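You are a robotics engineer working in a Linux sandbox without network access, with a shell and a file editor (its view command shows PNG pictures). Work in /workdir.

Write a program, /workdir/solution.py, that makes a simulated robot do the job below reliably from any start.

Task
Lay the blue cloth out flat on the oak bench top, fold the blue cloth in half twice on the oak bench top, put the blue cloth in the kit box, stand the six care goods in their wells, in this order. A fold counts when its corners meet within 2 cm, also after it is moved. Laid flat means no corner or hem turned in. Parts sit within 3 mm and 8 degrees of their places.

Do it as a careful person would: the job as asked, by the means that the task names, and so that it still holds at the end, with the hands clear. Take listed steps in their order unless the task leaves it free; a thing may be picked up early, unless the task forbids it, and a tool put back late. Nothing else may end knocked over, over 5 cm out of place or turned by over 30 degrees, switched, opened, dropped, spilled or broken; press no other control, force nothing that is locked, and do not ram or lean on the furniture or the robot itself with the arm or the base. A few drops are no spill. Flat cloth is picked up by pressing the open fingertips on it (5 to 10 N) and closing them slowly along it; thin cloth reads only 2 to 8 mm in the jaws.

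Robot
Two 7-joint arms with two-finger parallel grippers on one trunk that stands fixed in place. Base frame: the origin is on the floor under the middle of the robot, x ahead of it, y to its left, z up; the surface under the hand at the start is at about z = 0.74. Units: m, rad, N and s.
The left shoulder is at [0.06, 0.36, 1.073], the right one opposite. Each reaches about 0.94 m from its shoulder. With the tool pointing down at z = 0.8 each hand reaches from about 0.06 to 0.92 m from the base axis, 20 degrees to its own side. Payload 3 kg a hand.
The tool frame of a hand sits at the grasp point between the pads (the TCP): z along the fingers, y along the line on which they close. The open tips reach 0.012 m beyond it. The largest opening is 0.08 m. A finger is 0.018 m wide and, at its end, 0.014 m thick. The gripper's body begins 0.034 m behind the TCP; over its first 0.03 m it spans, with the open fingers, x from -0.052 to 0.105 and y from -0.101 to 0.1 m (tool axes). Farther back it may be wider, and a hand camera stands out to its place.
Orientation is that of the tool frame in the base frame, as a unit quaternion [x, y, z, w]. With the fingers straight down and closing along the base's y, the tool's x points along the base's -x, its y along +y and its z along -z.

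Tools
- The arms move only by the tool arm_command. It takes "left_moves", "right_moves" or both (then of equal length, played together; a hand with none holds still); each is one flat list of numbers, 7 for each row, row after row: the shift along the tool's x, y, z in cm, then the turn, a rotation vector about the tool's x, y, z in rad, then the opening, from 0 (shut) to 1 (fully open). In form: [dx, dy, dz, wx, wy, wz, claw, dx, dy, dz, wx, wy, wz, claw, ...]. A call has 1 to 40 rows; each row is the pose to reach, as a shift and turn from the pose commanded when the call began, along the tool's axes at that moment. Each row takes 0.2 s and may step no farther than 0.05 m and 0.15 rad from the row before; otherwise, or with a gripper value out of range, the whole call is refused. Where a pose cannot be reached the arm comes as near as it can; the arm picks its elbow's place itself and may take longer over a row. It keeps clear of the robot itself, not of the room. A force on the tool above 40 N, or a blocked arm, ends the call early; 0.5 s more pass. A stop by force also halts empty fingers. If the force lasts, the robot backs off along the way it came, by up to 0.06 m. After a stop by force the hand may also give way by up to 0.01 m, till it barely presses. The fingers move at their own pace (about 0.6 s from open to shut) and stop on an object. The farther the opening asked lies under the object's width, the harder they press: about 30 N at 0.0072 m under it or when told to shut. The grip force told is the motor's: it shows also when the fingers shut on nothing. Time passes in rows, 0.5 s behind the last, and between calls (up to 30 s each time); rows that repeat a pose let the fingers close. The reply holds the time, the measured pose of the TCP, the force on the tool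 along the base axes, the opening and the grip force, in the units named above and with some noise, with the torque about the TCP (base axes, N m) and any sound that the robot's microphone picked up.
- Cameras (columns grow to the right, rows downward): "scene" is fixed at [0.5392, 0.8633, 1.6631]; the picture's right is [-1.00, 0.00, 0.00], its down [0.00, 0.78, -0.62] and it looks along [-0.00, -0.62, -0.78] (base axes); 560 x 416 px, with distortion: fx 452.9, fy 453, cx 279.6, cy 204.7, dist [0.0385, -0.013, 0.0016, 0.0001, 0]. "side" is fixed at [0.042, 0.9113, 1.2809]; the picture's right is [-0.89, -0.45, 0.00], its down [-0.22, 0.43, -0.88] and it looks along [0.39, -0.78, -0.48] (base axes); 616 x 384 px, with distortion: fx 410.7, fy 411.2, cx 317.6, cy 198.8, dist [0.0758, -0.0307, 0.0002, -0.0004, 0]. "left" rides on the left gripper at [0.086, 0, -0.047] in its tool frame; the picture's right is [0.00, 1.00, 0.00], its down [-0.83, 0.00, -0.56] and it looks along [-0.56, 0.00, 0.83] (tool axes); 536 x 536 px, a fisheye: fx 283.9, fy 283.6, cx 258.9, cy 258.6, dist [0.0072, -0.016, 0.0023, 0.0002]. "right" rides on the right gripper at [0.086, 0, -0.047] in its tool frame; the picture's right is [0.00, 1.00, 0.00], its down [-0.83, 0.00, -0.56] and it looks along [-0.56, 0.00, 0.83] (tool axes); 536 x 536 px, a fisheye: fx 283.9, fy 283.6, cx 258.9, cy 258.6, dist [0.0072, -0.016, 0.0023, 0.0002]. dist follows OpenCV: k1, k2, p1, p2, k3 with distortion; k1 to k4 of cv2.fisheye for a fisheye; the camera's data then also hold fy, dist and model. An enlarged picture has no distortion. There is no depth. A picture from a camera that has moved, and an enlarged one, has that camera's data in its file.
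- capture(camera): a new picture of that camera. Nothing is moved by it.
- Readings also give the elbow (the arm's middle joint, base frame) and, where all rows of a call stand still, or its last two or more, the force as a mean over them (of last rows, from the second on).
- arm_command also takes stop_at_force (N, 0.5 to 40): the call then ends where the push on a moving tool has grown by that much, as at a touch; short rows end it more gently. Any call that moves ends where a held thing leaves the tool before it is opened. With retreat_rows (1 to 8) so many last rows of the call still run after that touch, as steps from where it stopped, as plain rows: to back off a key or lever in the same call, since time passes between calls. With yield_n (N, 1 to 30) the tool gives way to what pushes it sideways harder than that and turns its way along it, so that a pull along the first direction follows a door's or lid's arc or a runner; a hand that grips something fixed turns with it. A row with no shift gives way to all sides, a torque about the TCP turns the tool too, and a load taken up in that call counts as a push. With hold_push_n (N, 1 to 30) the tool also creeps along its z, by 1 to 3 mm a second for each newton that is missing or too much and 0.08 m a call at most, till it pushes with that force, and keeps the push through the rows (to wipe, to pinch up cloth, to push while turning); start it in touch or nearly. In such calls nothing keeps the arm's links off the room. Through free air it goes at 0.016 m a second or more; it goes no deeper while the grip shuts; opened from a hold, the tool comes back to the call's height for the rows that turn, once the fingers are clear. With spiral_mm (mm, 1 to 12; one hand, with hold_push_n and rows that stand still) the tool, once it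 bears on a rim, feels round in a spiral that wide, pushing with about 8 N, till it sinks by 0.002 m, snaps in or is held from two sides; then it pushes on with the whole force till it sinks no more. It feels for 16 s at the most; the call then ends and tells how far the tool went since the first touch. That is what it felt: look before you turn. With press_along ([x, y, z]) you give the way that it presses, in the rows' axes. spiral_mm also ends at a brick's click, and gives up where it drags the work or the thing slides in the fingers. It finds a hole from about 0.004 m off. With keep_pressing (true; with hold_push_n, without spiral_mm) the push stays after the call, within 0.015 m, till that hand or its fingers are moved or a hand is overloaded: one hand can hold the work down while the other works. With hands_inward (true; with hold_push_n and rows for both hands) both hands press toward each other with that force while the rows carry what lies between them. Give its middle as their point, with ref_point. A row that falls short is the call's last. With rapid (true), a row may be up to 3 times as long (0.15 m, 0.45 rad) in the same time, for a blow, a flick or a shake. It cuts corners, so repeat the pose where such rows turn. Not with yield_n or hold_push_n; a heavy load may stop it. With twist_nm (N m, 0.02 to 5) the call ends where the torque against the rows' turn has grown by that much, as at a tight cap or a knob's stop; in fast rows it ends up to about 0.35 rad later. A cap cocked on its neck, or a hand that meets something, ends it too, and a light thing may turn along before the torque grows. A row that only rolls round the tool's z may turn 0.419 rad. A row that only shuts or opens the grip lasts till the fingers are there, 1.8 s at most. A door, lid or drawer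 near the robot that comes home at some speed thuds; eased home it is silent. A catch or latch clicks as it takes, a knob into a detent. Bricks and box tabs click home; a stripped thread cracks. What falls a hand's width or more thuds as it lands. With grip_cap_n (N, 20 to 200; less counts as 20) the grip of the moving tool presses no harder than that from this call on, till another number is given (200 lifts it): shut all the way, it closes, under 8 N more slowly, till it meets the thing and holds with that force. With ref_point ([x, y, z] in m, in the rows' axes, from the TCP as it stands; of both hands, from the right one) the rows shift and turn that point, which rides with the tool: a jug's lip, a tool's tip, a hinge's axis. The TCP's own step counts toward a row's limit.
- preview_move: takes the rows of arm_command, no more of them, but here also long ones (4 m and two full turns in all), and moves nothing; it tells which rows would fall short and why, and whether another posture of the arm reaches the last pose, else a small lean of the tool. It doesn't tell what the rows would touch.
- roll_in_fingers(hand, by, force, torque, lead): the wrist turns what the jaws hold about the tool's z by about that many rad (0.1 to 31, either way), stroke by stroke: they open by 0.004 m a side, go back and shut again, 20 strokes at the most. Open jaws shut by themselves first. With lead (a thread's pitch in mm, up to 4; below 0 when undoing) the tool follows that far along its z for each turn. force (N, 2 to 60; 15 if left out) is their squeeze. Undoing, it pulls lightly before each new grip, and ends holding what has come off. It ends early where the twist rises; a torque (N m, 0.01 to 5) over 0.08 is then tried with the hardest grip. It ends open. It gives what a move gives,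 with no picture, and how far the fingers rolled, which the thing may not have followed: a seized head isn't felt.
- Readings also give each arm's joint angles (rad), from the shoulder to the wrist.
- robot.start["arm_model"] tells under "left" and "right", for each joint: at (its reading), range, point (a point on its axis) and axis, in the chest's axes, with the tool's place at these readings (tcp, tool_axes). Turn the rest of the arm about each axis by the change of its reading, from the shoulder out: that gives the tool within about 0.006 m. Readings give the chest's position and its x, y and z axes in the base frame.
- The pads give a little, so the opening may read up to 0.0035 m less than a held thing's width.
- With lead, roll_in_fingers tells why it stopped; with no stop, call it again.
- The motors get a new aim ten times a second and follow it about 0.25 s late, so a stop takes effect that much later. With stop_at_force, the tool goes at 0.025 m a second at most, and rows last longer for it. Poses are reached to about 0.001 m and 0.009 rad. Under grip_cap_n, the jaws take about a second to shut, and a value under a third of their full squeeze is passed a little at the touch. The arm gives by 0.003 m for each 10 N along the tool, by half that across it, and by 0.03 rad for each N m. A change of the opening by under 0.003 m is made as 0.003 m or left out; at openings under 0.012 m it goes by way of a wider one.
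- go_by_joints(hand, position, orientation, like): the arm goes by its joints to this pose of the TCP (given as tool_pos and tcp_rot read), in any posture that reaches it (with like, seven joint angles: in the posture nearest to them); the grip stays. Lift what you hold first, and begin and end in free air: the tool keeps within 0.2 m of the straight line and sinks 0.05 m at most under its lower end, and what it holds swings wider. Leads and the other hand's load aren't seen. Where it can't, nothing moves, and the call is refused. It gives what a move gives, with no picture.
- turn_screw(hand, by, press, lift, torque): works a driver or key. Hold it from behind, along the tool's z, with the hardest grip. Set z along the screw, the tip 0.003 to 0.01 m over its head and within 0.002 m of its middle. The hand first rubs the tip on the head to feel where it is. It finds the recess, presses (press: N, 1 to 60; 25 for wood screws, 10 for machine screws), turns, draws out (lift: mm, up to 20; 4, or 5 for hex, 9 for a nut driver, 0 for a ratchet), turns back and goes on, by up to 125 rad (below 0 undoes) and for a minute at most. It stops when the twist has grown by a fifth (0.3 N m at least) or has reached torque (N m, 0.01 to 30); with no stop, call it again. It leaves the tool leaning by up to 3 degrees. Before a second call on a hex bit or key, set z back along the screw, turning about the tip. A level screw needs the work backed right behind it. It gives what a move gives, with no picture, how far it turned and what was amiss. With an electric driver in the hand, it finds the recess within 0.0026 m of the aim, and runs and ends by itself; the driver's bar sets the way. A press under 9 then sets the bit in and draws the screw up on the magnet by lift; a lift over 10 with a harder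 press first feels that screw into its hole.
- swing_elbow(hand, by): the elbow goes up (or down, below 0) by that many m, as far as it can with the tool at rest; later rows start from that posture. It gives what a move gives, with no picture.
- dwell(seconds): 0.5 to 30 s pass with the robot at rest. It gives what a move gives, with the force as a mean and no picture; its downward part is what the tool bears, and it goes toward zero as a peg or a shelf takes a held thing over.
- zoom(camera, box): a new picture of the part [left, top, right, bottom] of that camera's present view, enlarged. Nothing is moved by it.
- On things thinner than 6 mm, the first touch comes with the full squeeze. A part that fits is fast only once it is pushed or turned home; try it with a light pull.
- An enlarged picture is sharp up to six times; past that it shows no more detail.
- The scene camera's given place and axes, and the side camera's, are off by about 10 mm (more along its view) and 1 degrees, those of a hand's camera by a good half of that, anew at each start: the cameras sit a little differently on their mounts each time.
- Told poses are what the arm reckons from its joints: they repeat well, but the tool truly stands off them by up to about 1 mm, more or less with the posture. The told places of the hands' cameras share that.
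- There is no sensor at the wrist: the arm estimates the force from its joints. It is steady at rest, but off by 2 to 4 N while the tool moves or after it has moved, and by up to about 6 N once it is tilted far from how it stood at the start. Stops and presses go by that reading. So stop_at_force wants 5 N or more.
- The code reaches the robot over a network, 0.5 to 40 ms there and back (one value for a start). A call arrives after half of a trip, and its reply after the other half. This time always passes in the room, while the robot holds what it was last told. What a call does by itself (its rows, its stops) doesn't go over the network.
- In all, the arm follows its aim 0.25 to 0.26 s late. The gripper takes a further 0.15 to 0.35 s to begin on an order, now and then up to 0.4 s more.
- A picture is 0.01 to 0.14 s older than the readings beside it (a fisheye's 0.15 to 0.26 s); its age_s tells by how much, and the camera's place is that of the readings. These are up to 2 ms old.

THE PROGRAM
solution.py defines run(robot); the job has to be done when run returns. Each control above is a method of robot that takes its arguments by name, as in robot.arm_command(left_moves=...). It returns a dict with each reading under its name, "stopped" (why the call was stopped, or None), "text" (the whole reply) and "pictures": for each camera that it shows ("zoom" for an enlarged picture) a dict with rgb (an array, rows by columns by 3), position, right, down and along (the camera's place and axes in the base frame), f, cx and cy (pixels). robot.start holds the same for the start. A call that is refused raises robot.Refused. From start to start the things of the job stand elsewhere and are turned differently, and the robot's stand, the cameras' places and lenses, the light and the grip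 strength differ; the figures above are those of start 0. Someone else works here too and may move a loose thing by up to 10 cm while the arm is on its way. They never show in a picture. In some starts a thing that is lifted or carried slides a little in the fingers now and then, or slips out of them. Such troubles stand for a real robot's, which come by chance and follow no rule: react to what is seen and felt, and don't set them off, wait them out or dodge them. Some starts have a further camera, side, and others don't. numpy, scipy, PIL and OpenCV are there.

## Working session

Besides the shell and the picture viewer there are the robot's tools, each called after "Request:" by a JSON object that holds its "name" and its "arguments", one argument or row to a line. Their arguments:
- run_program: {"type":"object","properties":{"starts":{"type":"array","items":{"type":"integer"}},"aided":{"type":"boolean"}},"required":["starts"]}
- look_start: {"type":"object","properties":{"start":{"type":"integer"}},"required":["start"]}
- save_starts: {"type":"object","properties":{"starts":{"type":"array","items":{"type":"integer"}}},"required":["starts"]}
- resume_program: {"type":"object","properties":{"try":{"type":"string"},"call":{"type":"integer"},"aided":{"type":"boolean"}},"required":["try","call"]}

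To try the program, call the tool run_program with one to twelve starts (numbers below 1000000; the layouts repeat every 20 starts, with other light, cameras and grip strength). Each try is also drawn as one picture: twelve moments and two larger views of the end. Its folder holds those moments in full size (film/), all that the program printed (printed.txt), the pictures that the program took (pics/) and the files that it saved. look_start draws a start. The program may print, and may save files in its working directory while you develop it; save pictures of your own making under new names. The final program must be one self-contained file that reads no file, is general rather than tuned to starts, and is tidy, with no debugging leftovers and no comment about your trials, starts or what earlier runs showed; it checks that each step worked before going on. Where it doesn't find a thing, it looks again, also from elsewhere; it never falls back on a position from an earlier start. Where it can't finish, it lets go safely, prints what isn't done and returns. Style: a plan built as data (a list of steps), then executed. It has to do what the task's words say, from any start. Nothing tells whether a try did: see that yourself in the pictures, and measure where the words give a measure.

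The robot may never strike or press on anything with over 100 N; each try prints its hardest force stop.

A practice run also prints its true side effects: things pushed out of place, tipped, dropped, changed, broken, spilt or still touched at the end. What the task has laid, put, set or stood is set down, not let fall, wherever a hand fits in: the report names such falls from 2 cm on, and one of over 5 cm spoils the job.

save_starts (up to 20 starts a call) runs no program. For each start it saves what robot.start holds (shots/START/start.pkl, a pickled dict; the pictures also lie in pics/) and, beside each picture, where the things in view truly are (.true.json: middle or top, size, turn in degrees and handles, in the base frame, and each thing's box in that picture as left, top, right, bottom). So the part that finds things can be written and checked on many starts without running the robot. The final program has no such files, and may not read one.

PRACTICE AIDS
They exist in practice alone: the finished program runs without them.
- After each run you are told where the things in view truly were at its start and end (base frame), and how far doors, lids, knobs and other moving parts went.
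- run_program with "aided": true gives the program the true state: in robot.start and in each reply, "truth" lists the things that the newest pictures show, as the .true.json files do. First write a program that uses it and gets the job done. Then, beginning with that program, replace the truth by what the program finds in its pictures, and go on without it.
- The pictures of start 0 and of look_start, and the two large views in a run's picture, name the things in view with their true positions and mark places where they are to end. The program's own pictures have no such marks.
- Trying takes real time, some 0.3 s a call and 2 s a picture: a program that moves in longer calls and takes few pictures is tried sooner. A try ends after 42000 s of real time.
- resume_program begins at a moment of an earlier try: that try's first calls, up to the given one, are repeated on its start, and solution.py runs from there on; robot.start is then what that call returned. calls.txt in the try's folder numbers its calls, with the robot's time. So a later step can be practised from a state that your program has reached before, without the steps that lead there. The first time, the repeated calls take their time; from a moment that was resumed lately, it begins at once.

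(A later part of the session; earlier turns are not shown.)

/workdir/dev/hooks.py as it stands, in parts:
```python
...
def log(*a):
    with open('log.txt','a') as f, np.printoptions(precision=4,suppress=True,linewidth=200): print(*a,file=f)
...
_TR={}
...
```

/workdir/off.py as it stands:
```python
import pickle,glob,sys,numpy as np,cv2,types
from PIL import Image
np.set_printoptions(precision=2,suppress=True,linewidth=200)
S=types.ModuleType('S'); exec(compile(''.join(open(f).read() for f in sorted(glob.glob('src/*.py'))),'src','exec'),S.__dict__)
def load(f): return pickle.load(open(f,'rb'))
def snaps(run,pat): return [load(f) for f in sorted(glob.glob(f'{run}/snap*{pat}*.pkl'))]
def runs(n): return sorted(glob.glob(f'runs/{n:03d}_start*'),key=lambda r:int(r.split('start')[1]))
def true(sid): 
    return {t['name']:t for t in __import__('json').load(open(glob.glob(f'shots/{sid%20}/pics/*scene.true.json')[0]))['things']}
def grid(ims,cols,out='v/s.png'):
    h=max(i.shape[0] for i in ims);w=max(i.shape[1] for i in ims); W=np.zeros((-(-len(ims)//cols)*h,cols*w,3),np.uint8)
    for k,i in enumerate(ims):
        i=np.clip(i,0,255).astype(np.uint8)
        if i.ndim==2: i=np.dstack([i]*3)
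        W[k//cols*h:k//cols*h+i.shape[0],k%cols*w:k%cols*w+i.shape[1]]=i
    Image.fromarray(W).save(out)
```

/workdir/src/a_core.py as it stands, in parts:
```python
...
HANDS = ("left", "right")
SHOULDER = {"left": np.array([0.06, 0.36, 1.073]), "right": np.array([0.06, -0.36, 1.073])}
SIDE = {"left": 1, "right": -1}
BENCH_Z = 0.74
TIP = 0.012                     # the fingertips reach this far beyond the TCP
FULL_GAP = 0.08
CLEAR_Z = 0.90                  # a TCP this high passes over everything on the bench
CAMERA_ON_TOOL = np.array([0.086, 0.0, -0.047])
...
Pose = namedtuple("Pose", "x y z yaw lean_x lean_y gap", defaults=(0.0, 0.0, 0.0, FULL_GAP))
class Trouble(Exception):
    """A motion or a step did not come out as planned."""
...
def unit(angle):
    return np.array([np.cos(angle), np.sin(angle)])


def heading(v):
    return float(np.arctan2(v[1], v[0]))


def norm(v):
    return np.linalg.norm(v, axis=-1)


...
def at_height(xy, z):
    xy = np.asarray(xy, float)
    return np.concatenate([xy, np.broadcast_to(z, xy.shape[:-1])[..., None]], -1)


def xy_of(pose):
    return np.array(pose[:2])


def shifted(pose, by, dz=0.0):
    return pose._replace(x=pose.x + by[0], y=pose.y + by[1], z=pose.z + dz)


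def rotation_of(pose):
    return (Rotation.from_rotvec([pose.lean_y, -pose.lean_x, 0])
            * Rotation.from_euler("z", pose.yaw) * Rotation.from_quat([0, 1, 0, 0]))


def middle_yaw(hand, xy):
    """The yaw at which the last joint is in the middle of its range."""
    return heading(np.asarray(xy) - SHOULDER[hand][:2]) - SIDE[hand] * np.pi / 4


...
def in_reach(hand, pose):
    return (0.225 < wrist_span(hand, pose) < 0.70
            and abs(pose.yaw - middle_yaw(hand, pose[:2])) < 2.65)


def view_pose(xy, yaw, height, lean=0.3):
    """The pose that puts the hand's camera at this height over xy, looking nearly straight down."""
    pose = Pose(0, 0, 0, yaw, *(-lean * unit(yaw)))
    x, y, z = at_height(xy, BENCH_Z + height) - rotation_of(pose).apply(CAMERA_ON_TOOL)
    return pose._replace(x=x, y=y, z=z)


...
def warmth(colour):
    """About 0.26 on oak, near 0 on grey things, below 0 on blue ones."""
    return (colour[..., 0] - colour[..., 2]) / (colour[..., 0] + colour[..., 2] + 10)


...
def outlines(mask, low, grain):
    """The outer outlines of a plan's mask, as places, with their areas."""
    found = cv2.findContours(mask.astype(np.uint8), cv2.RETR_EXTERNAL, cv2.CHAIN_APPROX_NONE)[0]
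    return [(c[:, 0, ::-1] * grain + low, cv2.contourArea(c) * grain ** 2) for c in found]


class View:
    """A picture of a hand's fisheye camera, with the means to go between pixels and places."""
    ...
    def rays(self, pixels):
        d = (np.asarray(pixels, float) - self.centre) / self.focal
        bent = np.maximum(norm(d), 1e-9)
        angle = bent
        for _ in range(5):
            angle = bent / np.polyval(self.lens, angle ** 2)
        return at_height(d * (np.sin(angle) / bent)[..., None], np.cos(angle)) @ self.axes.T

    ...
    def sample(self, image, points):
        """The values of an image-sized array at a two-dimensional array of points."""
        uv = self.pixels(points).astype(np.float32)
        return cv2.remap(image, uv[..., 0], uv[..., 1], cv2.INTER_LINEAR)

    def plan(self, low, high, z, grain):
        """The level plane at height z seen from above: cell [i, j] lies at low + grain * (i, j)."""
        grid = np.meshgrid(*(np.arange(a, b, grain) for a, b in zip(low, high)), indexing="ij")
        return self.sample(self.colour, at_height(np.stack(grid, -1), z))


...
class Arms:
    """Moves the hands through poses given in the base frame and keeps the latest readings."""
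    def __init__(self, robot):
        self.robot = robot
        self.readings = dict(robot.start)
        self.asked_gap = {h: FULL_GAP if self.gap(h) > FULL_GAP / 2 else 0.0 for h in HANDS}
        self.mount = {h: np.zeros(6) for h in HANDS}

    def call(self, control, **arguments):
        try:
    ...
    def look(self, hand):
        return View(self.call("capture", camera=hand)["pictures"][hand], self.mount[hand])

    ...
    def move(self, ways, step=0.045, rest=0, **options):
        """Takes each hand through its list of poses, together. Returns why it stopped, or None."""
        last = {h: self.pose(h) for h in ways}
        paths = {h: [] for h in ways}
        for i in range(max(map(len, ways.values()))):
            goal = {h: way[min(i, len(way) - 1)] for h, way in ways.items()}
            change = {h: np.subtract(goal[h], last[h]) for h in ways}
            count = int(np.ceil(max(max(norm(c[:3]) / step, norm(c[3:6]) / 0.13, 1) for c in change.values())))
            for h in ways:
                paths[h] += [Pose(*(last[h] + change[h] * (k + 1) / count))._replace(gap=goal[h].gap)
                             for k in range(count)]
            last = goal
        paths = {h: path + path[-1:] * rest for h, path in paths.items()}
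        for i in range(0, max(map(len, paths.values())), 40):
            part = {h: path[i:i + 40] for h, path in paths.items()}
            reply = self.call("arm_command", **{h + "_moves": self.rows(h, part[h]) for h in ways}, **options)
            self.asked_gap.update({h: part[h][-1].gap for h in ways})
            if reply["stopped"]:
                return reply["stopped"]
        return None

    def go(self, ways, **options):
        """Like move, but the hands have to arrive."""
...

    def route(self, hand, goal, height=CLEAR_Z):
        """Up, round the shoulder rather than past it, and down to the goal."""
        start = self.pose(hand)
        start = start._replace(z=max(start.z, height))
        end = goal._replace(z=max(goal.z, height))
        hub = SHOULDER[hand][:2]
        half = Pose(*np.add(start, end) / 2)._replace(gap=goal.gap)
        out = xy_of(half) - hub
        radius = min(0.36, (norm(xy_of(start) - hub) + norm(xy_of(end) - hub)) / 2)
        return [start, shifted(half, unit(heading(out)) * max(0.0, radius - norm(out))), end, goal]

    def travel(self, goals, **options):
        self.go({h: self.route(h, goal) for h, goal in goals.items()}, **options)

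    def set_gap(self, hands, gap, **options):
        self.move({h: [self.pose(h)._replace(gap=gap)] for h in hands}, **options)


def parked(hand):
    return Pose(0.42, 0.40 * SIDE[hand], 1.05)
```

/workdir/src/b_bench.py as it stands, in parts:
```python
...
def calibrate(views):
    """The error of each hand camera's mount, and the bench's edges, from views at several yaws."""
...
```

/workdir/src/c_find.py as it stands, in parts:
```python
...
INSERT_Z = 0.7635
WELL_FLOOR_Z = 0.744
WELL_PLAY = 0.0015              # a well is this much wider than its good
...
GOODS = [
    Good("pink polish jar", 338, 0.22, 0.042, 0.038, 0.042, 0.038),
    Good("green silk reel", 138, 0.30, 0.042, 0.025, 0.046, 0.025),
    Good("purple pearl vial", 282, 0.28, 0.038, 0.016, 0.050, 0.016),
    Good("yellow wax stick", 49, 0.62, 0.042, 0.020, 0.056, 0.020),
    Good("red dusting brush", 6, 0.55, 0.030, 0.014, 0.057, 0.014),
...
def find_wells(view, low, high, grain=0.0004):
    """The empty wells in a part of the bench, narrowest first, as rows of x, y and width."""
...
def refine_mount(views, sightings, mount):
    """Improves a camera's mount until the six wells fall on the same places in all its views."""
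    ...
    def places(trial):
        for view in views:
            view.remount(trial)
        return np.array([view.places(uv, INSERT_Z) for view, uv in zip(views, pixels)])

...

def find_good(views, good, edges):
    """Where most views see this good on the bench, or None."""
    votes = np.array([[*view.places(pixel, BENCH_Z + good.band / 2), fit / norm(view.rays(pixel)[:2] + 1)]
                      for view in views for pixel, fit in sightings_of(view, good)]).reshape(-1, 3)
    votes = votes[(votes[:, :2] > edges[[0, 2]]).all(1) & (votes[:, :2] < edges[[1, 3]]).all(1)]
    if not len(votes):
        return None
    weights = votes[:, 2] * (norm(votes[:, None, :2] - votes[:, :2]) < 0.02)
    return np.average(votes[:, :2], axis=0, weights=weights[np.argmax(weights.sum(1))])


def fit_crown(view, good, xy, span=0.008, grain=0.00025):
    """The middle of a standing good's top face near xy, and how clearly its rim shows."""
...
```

View /workdir/v/s.png

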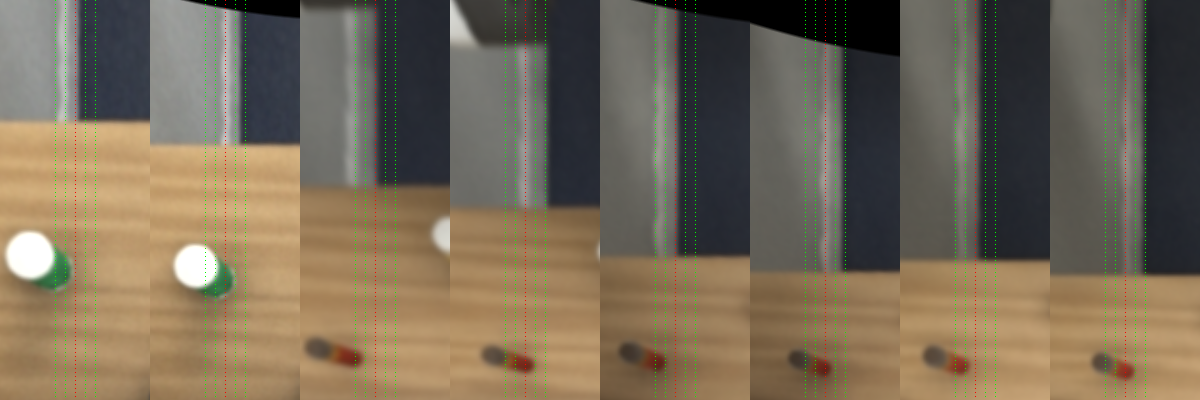

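```bash
cd /workdir && python3 - <<'EOF'
s=open('src/a_core.py').read()
a=s.index('    def route(self'); b=s.index('    def travel(')
s=s[:a]+'''    def route(self, hand, goal):
        """Up, off the walls, round the shoulder rather than past it, and down to the goal."""
        def inside(pose):
            return pose._replace(x=min(pose.x, self.walls[0] - 0.14), y=max(pose.y, self.walls[1] + 0.14))

        start, end = (p._replace(z=max(p.z, CLEAR_Z)) for p in (self.pose(hand), goal))
        half = Pose(*np.add(inside(start), inside(end)) / 2)._replace(gap=goal.gap)
        out = [xy_of(p) - SHOULDER[hand][:2] for p in (half, start, end)]
        detour = max(0.0, min(0.36, (norm(out[1]) + norm(out[2])) / 2) - norm(out[0]))
        return [start, inside(start), shifted(half, unit(heading(out[0])) * detour), inside(end), end, goal]

'''+s[b:]
s=s.replace('''        self.mount = {h: np.zeros(6) for h in HANDS}
''','''        self.mount = {h: np.zeros(6) for h in HANDS}
        self.walls = (np.inf, -np.inf)          # x of the wall ahead, y of the wall on the right
''')
s=s.replace('''            count = int(np.ceil(max(max(norm(c[:3]) / step, norm(c[3:6]) / 0.13, 1) for c in change.values())))
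''','''            count = int(np.ceil(max(max(norm(c[:3]) / step, norm(c[3:6]) / 0.13) for c in change.values())))
            if count == 0 and (i == 0 or any(c[6] for c in change.values())):
                count = 1
''')
s=s.replace('''def view_pose(''','''def pitched(xy, z, yaw, pitch, gap=FULL_GAP):
    """A pose whose fingers lean about the line on which they close; above 0 away from the camera."""
    return Pose(*xy, z, yaw, *(pitch * unit(yaw)), gap)


def hand_points(pose):
    """Points over the underside of a hand: fingers, body and camera."""
    fingers = [(x, side * (pose.gap / 2 + t * thick), z) for x in (-0.009, 0.009) for side in (-1, 1)
               for t in (0, 0.5, 1) for z, thick in ((TIP, 0.014), (-0.008, 0.014), (-0.022, 0.026))]
    body = list(product(np.linspace(-0.033, 0.033, 5), np.linspace(-0.103, 0.103, 14), [-0.034]))
    stalks = list(product([-0.052, 0.066, 0.085, 0.105], [-0.025, 0, 0.025], [-0.034]))
    wrist = [(*(0.06 * unit(a)), -0.12) for a in np.arange(8) * np.pi / 4]
    return rotation_of(pose).apply(fingers + body + stalks + wrist) + pose[:3]


def clearance(pose, posts, walls):
    """The least room between a hand and the walls or upright posts (rows of x, y, radius, top)."""
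    points = hand_points(pose)
    room = np.maximum(norm(points[:, None, :2] - posts[:, :2]) - posts[:, 2], points[:, 2:] - posts[:, 3])
    return min(room.min(initial=1.0), walls[0] - points[:, 0].max(), points[:, 1].min() - walls[1],
               points[:, 2].min(where=np.arange(len(points)) >= 36, initial=1.0) - BENCH_Z)


def view_pose(''')
s=s.replace('''    pose = Pose(0, 0, 0, yaw, *(-lean * unit(yaw)))
''','''    pose = pitched((0, 0), 0, yaw, -lean)
''')
open('src/a_core.py','w').write(s)
EOF
cat > src/e_room.py <<'EOF'

# ---------------------------------------------------------------- what is where

CLOTH_SIDE = 0.29
BAY_FROM_WELLS = 0.145          # from the middle of the wells to the middle of the cloth's compartment
BAY_SIDE = 0.182
BOX_TOP_Z = 0.766


class Room:
    """The bench, the box, the goods and the bystanders, as last seen."""

    def __init__(self, arms):
        self.arms = arms
        self.edges = None           # near x, far x, right y, left y
        self.wells = {}             # good -> place of its well
        self.bay = None             # middle of the cloth's compartment
        self.goods = {}             # good -> place
        self.bystanders = np.zeros((0, 4))
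        self.work = None            # middle of the square on which the cloth is worked

    def survey(self):
        """Looks over the bench with both hands, and calibrates their cameras on its edges."""
        arms = self.arms
        views = {h: [arms.look(h)] for h in HANDS}
        for x, y, yaw, height in ((0.54, 0.30, 0.0, 0.42), (0.62, 0.24, np.pi / 2, 0.29), (0.53, 0.26, np.pi, 0.39)):
            arms.travel({h: view_pose((x, y * SIDE[h]), -SIDE[h] * yaw, height) for h in HANDS}, rest=1)
            for h in HANDS:
                views[h].append(arms.look(h))
        arms.mount, self.edges = calibrate(views)
        arms.walls = (self.edges[1] + 0.005, self.edges[2] - 0.005)
        views = views["left"] + views["right"]
        low, high = self.edges[[0, 2]], self.edges[[1, 3]]
        wells = max((find_wells(view, low, high, 0.001) for view in views[4:]), key=len)
        if len(wells) < 4:
            raise Trouble("the wells are not in view")
        self.measure_box(np.median(wells[:, :2], axis=0))
        self.bystanders = self.find_bystanders(views)
        self.look_for_goods(views)
        left_of_box = self.bay[1] + BAY_SIDE / 2 + 0.235
        self.work = np.array([max(self.edges[0] + 0.04, 0.385) + CLOTH_SIDE / 2, max(left_of_box, 0.10)])

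    def measure_box(self, around):
        """Looks at the wells from three sides, which also refines the right camera's mount."""
        arms, views, sightings = self.arms, [], []
        for yaw in (np.pi, np.pi / 2, 0.0, -np.pi / 4, np.pi / 4):
            arms.travel({"left": parked("left"), "right": pitched(around - 0.02 * unit(yaw), 0.91, yaw, 0)}, rest=1)
            view = arms.look("right")
            wells = find_wells(view, around - 0.22, around + 0.22)
            if len(wells) == len(GOODS):
                around = wells[:, :2].mean(0)
                views.append(view)
                sightings.append(wells)
            if len(views) == 3:
                break
        else:
            raise Trouble("the six wells were not seen from three sides")
        arms.mount["right"], places = refine_mount(views, sightings, arms.mount["right"])
        self.wells = dict(zip(sorted(GOODS, key=lambda good: good.width), places))
        across = np.linalg.svd(places - places.mean(0))[2][1]
        bays = places.mean(0) + BAY_FROM_WELLS * np.array([across, -across])
        colours = sum(warmth(view.sample(view.colour, at_height(bays[None], BENCH_Z))[0]) for view in views)
        self.bay = bays[np.argmin(colours)]

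    def find_bystanders(self, views, grain=0.005):
        """Posts round whatever else hides the oak from every view and is wider than a good."""
        low, high = self.edges[[0, 2]] + 0.02, self.edges[[1, 3]] - 0.02
        plans = np.array([view.plan(low, high, BENCH_Z, grain) for view in views])
        hidden = ~((warmth(plans) > 0.12) & (warmth(plans) < 0.42)).any(0)
        blue = (warmth(plans) < -0.12) & (plans[..., 1] > plans[..., 0])
        hidden &= ~cv2.dilate((hidden & (blue.sum(0) > 1)).astype(np.uint8), np.ones((9, 9))).astype(bool)
        hidden = cv2.morphologyEx(hidden.astype(np.uint8), cv2.MORPH_OPEN, np.ones((9, 9)))
        rims = [rim[::2] for rim, _ in outlines(hidden, low, grain)
                if norm(rim.mean(0) - self.wells_middle()) > 0.12]
        return np.array([[*xy, 0.006, BENCH_Z + 0.10] for rim in rims for xy in rim]).reshape(-1, 4)

    def wells_middle(self):
        return np.mean(list(self.wells.values()), axis=0)

    def look_for_goods(self, views, goods=GOODS):
        """Updates the places of the goods that these views show; returns those that they don't."""
        found = {good: find_good(views, good, self.edges, self.bystanders) for good in goods}
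        self.goods.update({good: xy for good, xy in found.items() if xy is not None})
        return [good for good, xy in found.items() if xy is None]

    def overview(self, goods):
        """Looks from high up, and from elsewhere too, until all these goods have been seen."""
        near, (_, y) = self.edges[0], self.wells_middle()
        for xy, yaw in (((near + 0.22, y + 0.05), 0.0), ((near + 0.2, y + 0.25), 0.0),
                        ((near + 0.3, y - 0.05), np.pi), ((near + 0.15, y + 0.1), np.pi / 2)):
            self.arms.travel({"right": view_pose(xy, yaw, 0.37, 0.4)})
            goods = self.look_for_goods([self.arms.look("right")], goods)
            if not goods:
                break
        return goods

    def posts(self, but=None):
        """Everything that stands on the bench, as upright posts."""
        rows = [[*xy, good.width / 2, BENCH_Z + good.height + 0.004 * self.is_seated(good)]
                for good, xy in self.goods.items() if good != but]
        along = (self.wells_middle() - self.bay) / BAY_FROM_WELLS
        frame = np.array([along, [-along[1], along[0]]])
        box = [(u, v) for u in np.arange(-0.09, 0.201, 0.01) for v in np.arange(-0.09, 0.091, 0.01)
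               if u > 0.085 or max(abs(u), abs(v)) > 0.085]
        rows += [[*xy, 0.006, BOX_TOP_Z] for xy in self.bay + np.array(box) @ frame]
        return np.concatenate([rows, self.bystanders])

    def is_seated(self, good):
        return good in self.goods and norm(self.goods[good] - self.wells[good]) < 0.004

    def clearance(self, pose, but=None):
        posts = self.posts(but)
        return clearance(pose, posts[norm(posts[:, :2] - xy_of(pose)) < 0.16], self.arms.walls)

EOF
python3 - <<'EOF'
s=open('/workdir/src/c_find.py').read()
s=s.replace('def find_good(views, good, edges):','def find_good(views, good, edges, bystanders):')
s=s.replace('''    if not len(votes):''','''    votes = votes[norm(votes[:, None, :2] - bystanders[:, :2]).min(1, initial=1.0) > 0.05]
    if not len(votes):''').replace("fit / norm(view.rays(pixel)[:2] + 1)","fit")
open('/workdir/src/c_find.py','w').write(s)
EOF
cat > src/f_goods.py <<'EOF'

# ---------------------------------------------------------------- handling the goods

GRIP_HEIGHT = 0.041             # of the TCP above a good's foot: the hand's body then clears the tallest good
HOVER_Z = 0.86


class Goods:
    """Picks the care goods up with the right hand and stands them down again."""

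    def __init__(self, arms, room):
        self.arms, self.room = arms, room
        self.pitch = 0.0            # of the fingers against the good that they hold

    def best_pose(self, good, xy, foot_z, pitches):
        """The roomiest and most upright pose round a good that stands at xy, and its room."""
        middle, gap = middle_yaw("right", xy), good.width + 0.016
        posts = self.room.posts(but=good)
        posts = posts[norm(posts[:, :2] - xy) < 0.16]
        options = []
        for yaw, pitch in product(middle + np.arange(-2.5, 2.51, 0.2), pitches):
            pose = pitched(xy, foot_z + GRIP_HEIGHT, yaw, pitch, gap)
            if all(in_reach("right", pose._replace(z=z)) for z in (pose.z, HOVER_Z, CLEAR_Z)):
                free = clearance(pose, posts, self.arms.walls)
                options.append((min(free, 0.012) - 0.012 * abs(pitch) - 0.001 * abs(yaw - middle + 0.6), pose, free))
        if not options:
            raise Trouble(f"no pose reaches the {good.name}")
        return max(options)[1:]

    def sight_pose(self, pose):
        """A hovering pose, as the given one is turned, with the camera as nearly over it as can be."""
        hover = pose._replace(z=HOVER_Z + 0.02)
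        offset = rotation_of(hover).apply(CAMERA_ON_TOOL)[:2]
        for share in (1.0, 0.7, 0.4):
            moved = shifted(hover, -share * offset)
            if in_reach("right", moved) and clearance(moved, self.room.bystanders, self.arms.walls) > 0.015:
                return moved
        return hover

    def aim_at(self, good):
        """Finds the good again from close by; returns the pose in which to grip it."""
        arms, room = self.arms, self.room
        for _ in range(4):
            pose, free = self.best_pose(good, room.goods[good], BENCH_Z, (0, -0.1, -0.2, -0.32, -0.45, 0.15, 0.3, 0.45))
            arms.travel({"right": pose._replace(z=CLEAR_Z)}, rest=1)
            view = arms.look("right")
            if room.look_for_goods([view], [good]) and room.overview([good]):
                raise Trouble(f"the {good.name} is not to be seen")
            if norm(room.goods[good] - xy_of(pose)) > 0.015:
                continue
            aslant, _ = fit_crown(view, good, room.goods[good], span=0.012)
            arms.go({"right": [self.sight_pose(pose._replace(x=aslant[0], y=aslant[1]))]}, rest=1)
            xy, _ = fit_crown(arms.look("right"), good, aslant, span=0.006)
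            log('aim',good.name,'aslant',(aslant-xy)*1000,'hue',(room.goods[good]-xy)*1000,'true',(np.array(_TR[good.name]['centre'][:2])-xy)*1000 if good.name in _TR else '',pose,'free',free)
            room.goods[good] = xy
            if norm(xy - aslant) < 0.004:
                if free < 0.001:
                    raise Trouble(f"there is no room round the {good.name}")
                return pose._replace(x=xy[0], y=xy[1])
        raise Trouble(f"the {good.name} does not seem to stand upright")

    def pick(self, good):
        arms = self.arms
        pose = self.aim_at(good)
        arms.go({"right": [pose._replace(z=BENCH_Z + good.height + TIP + 0.012)]})
        arms.go({"right": [pose]}, step=0.012, rest=1)
        arms.go({"right": [pose]})
        arms.set_gap(["right"], 0.0)
        self.check_hold(good)
        self.pitch = float(unit(pose.yaw) @ pose[4:6])
        arms.go({"right": [arms.pose("right")._replace(z=CLEAR_Z)]}, step=0.03)
        self.check_hold(good)

    def check_hold(self, good):
        if not -0.006 < self.arms.gap("right") - good.width < 0.004:
            raise Trouble(f"the {good.name} is not in the fingers")

    def lower(self, pose, from_z):
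        """Lowers what is held towards the pose until it touches; returns how high above it that was."""
        arms = self.arms
        arms.go({"right": [pose._replace(z=from_z)]}, rest=1)
        arms.go({"right": [pose._replace(z=from_z)]})
        arms.move({"right": [pose._replace(z=pose.z - 0.002)]}, step=0.0025, rest=1, stop_at_force=6)
        return arms.pose("right").z - pose.z

    def release(self, good):
        arms = self.arms
        arms.set_gap(["right"], good.width + 0.009)
        arms.go({"right": [arms.pose("right")._replace(z=CLEAR_Z)]}, step=0.03)

    def free_spot(self, good):
        """A place on the bench, away from the cloth's square, where the good is easy to take again."""
        room = self.room
        spots = np.array(list(product(np.arange(room.edges[0] + 0.04, room.edges[1] - 0.12, 0.01),
                                      np.arange(room.edges[2] + 0.13, room.bay[1] + 0.02, 0.01))))
        reach = norm(spots - SHOULDER["right"][:2])
        spots = spots[(reach > 0.36) & (reach < 0.74) & (norm(spots - room.bay) > 0.15)]
        posts = room.posts(but=good)
        free = (norm(spots[:, None] - posts[:, :2]) - posts[:, 2] + 0.04 * (posts[:, 3] <= BOX_TOP_Z)).min(1)
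        return spots[np.argmax(np.minimum(free, 0.10) + 0.1 * np.minimum(norm(spots - room.bay), 0.22)
                               - 0.02 * norm(spots - room.wells[good]))]

    def set_aside(self, good):
        """Stands the held good on a free spot of the bench."""
        xy = self.free_spot(good)
        pose = self.best_pose(good, xy, BENCH_Z, [self.pitch])[0]._replace(gap=0.0)
        self.arms.travel({"right": pose._replace(z=CLEAR_Z)})
        self.check_hold(good)
        self.lower(pose, pose.z + 0.015)
        self.room.goods[good] = xy
        self.release(good)

    def aim_at_well(self, good):
        """Finds the good's well again from close by; returns the pose that seats the good, and its room."""
        arms, room = self.arms, self.room
        for _ in range(3):
            pose, free = self.best_pose(good, room.wells[good], WELL_FLOOR_Z, [self.pitch])
            pose = pose._replace(gap=0.0)
            arms.travel({"right": self.sight_pose(pose)._replace(z=CLEAR_Z)}, rest=1)
            self.check_hold(good)
            wells = find_wells(arms.look("right"), room.wells[good] - 0.13, room.wells[good] + 0.13)
            wells = wells[np.abs(wells[:, 2] - good.width - WELL_PLAY) < 0.0016]
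            if len(wells):
                moved = min(wells[:, :2] - room.wells[good], key=norm)
                log('well',good.name,moved*1000,wells[:,2]*1000,pose,'free',free)
                room.wells[good] = room.wells[good] + moved
                if norm(moved) < 0.01:
                    return shifted(pose, moved), free
        raise Trouble(f"the well of the {good.name} is not to be seen")

    def seat(self, good):
        """Stands the held good in its well. If it won't go in, it is set aside for a new grip."""
        arms = self.arms
        pose, free = self.aim_at_well(good)
        if free > 0.002:
            arms.go({"right": [pose._replace(z=CLEAR_Z)]})
            arms.look("right")
            short = self.lower(pose, pose.z + INSERT_Z - WELL_FLOOR_Z + 0.010)
            if short > 0.008:
                down = rotation_of(arms.pose("right")).inv().apply([0, 0, -1])
                arms.move({"right": [arms.pose("right")]}, rest=1, hold_push_n=10, spiral_mm=4,
                          press_along=[float(v) for v in down])
                short = arms.pose("right").z - pose.z
            log('seat',good.name,'short',short*1000,'off',(xy_of(arms.pose('right'))-xy_of(pose))*1000)
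            if short < 0.008:
                self.room.goods[good] = self.room.wells[good]
                self.release(good)
                return True
        self.set_aside(good)
        return False

EOF
cat > dev/e6.py <<'EOF'
def run(robot):
    a=Arms(robot); room=Room(a); G=Goods(a,room)
    try:
        TAG[0]='survey'; room.survey()
        log('edges',room.edges,'bay',room.bay,'work',room.work,'byst',len(room.bystanders),room.bystanders.min(0,initial=9),room.bystanders.max(0,initial=-9),a.mount)
        for g in GOODS:
            log(g.name,room.goods.get(g))
        for g in GOODS:
            if room.goods[g][1]>room.work[1]-.26:
                TAG[0]='aside'; G.pick(g); G.set_aside(g)
    except Trouble as e: log('TROUBLE',e)
    for g in GOODS:
        for k in range(2):
            try:
                TAG[0]=g.name.split()[0]
                log('missing',room.overview([x for x in GOODS if not room.is_seated(x)]))
                G.pick(g)
                if G.seat(g): break
            except Trouble as e:
                log('TROUBLE',e); a.look('right'); a.set_gap(['right'],.05); a.move({'right':[a.pose('right')._replace(z=CLEAR_Z)]})
    TAG[0]='end'; room.overview([])
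    for g in GOODS: t=_TR[g.name]; log('END',g.name,t['centre'],t.get('tilt'),room.wells[g])
EOF
cat > build.sh <<'EOF'
#!/bin/sh
cd /workdir; cat src/[a-y]*.py dev/hooks.py dev/$1.py > solution.py; python3 -c "import solution"
EOF
chmod +x build.sh; ./build.sh e6
cat > t5.py <<'EOF'
from off import *
import time
M=load('mounts6.pkl')
class A: pass
for r in runs(6):
    sid=int(r.split('start')[1]); T=true(sid); B=np.array(T['oak bench top']['top'][:2])
    V=[S.View(d['pic'],M[sid][h]) for h in S.HANDS for d in snaps(r,'cal?_'+h)]
    a=A(); room=S.Room(a); room.edges=np.array([B[0]-.35,B[0]+.35,B[1]-.6,B[1]+.6]); a.walls=(room.edges[1]+.005,room.edges[2]-.005)
    c=B+[-.09,-.323]; v=S.View(snaps(r,'near0_right')[0]['pic'],M[sid]['right'])
    room.wells=dict(zip(sorted(S.GOODS,key=lambda g:g.width),S.find_wells(v,c-.22,c+.22)[:,:2])); room.bay=B+[-.09,-.178]
    room.bystanders=room.find_bystanders(V); miss=room.look_for_goods(V); G=S.Goods(a,room); t=time.time(); out=[]
    for g in S.GOODS:
        p,f=G.best_pose(g,room.goods[g],.74,(0, -0.1, -0.2, -0.32, -0.45, 0.15, 0.3, 0.45)); pit=S.unit(p.yaw)@p[4:6]
        q,f2=G.best_pose(g,room.wells[g],.744,[pit]); out.append(f'{p.yaw:.1f}/{pit:.2f}/{f*1000:.0f}>{q.yaw:.1f}/{f2*1000:.0f}'); sp=G.free_spot(g); room.goods[g]=room.wells[g]
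    print(sid,len(room.bystanders),room.bystanders[:,:2].min(0,initial=9)-B,room.bystanders[:,:2].max(0,initial=-9)-B,miss,out,sp-B,round(time.time()-t,1))
EOF
python3 t5.py
```

```text
0 53 [ 0.23 -0.58] [0.33 0.44] [] ['0.4/0.00/13>0.1/7', '-0.2/0.00/21>0.0/7', '0.6/0.00/43>0.8/7', '0.7/0.00/20>0.1/7', '-0.1/0.00/75>0.0/7', '0.4/0.00/13>0.5/7'] [ 0.08 -0.32] 0.8
1 67 [ 0.18 -0.58] [0.32 0.43] [] ['0.5/0.00/25>-0.1/7', '0.3/0.00/10>-0.1/7', '0.0/0.00/12>-0.8/7', '0.1/0.00/15>-0.0/7', '-0.1/0.00/25>-0.1/7', '0.3/0.00/34>0.6/7'] [ 0.01 -0.45] 0.8
2 16 [0.3  0.39] [0.33 0.44] [] ['0.7/-0.20/39>0.0/5', '-0.5/0.00/15>-0.1/7', '-0.4/-0.10/19>-0.7/6', '0.8/0.00/49>0.0/7', '-0.1/-0.10/24>-0.1/6', '0.3/-0.45/49>0.0/4'] [ 0.08 -0.32] 0.6
3 58 [ 0.22 -0.58] [0.33 0.58] [] ['0.8/0.00/49>0.2/7', '0.3/0.00/20>0.1/7', '0.4/-0.20/11>0.7/5', '-0.1/0.00/21>0.4/7', '0.7/0.00/15>0.1/7', '0.1/0.00/72>0.6/7'] [ 0.08 -0.32] 0.8
5 36 [0.28 0.39] [0.33 0.53] [] ['0.6/0.00/29>0.4/7', '0.7/-0.10/27>0.2/6', '0.9/0.00/37>0.8/7', '0.3/0.00/12>0.5/7', '-0.1/0.00/13>0.2/7', '0.2/-0.20/64>0.3/5'] [ 0.08 -0.32] 0.7
7 17 [0.29 0.39] [0.33 0.44] [] ['0.2/-0.32/13>0.0/5', '0.5/-0.32/17>-0.1/5', '1.2/-0.10/13>-0.7/6', '-0.1/-0.45/49>0.0/4', '0.9/0.00/14>-0.1/7', '0.9/0.00/49>0.6/7'] [ 0.08 -0.32] 0.6Traceback (most recent call last):
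  File "/workdir/t5.py", line 13, in <module>
    p,f=G.best_pose(g,room.goods[g],.74,(0, -0.1, -0.2, -0.32, -0.45, 0.15, 0.3, 0.45)); pit=S.unit(p.yaw)@p[4:6]
        ~~~~~~~~~~~^^^^^^^^^^^^^^^^^^^^^^^^^^^^^^^^^^^^^^^^^^^^^^^^^^^^^^^^^^^^^^^^^^^^
  File "src", line 611, in best_pose
S.Trouble: no pose reaches the purple pearl vial
```

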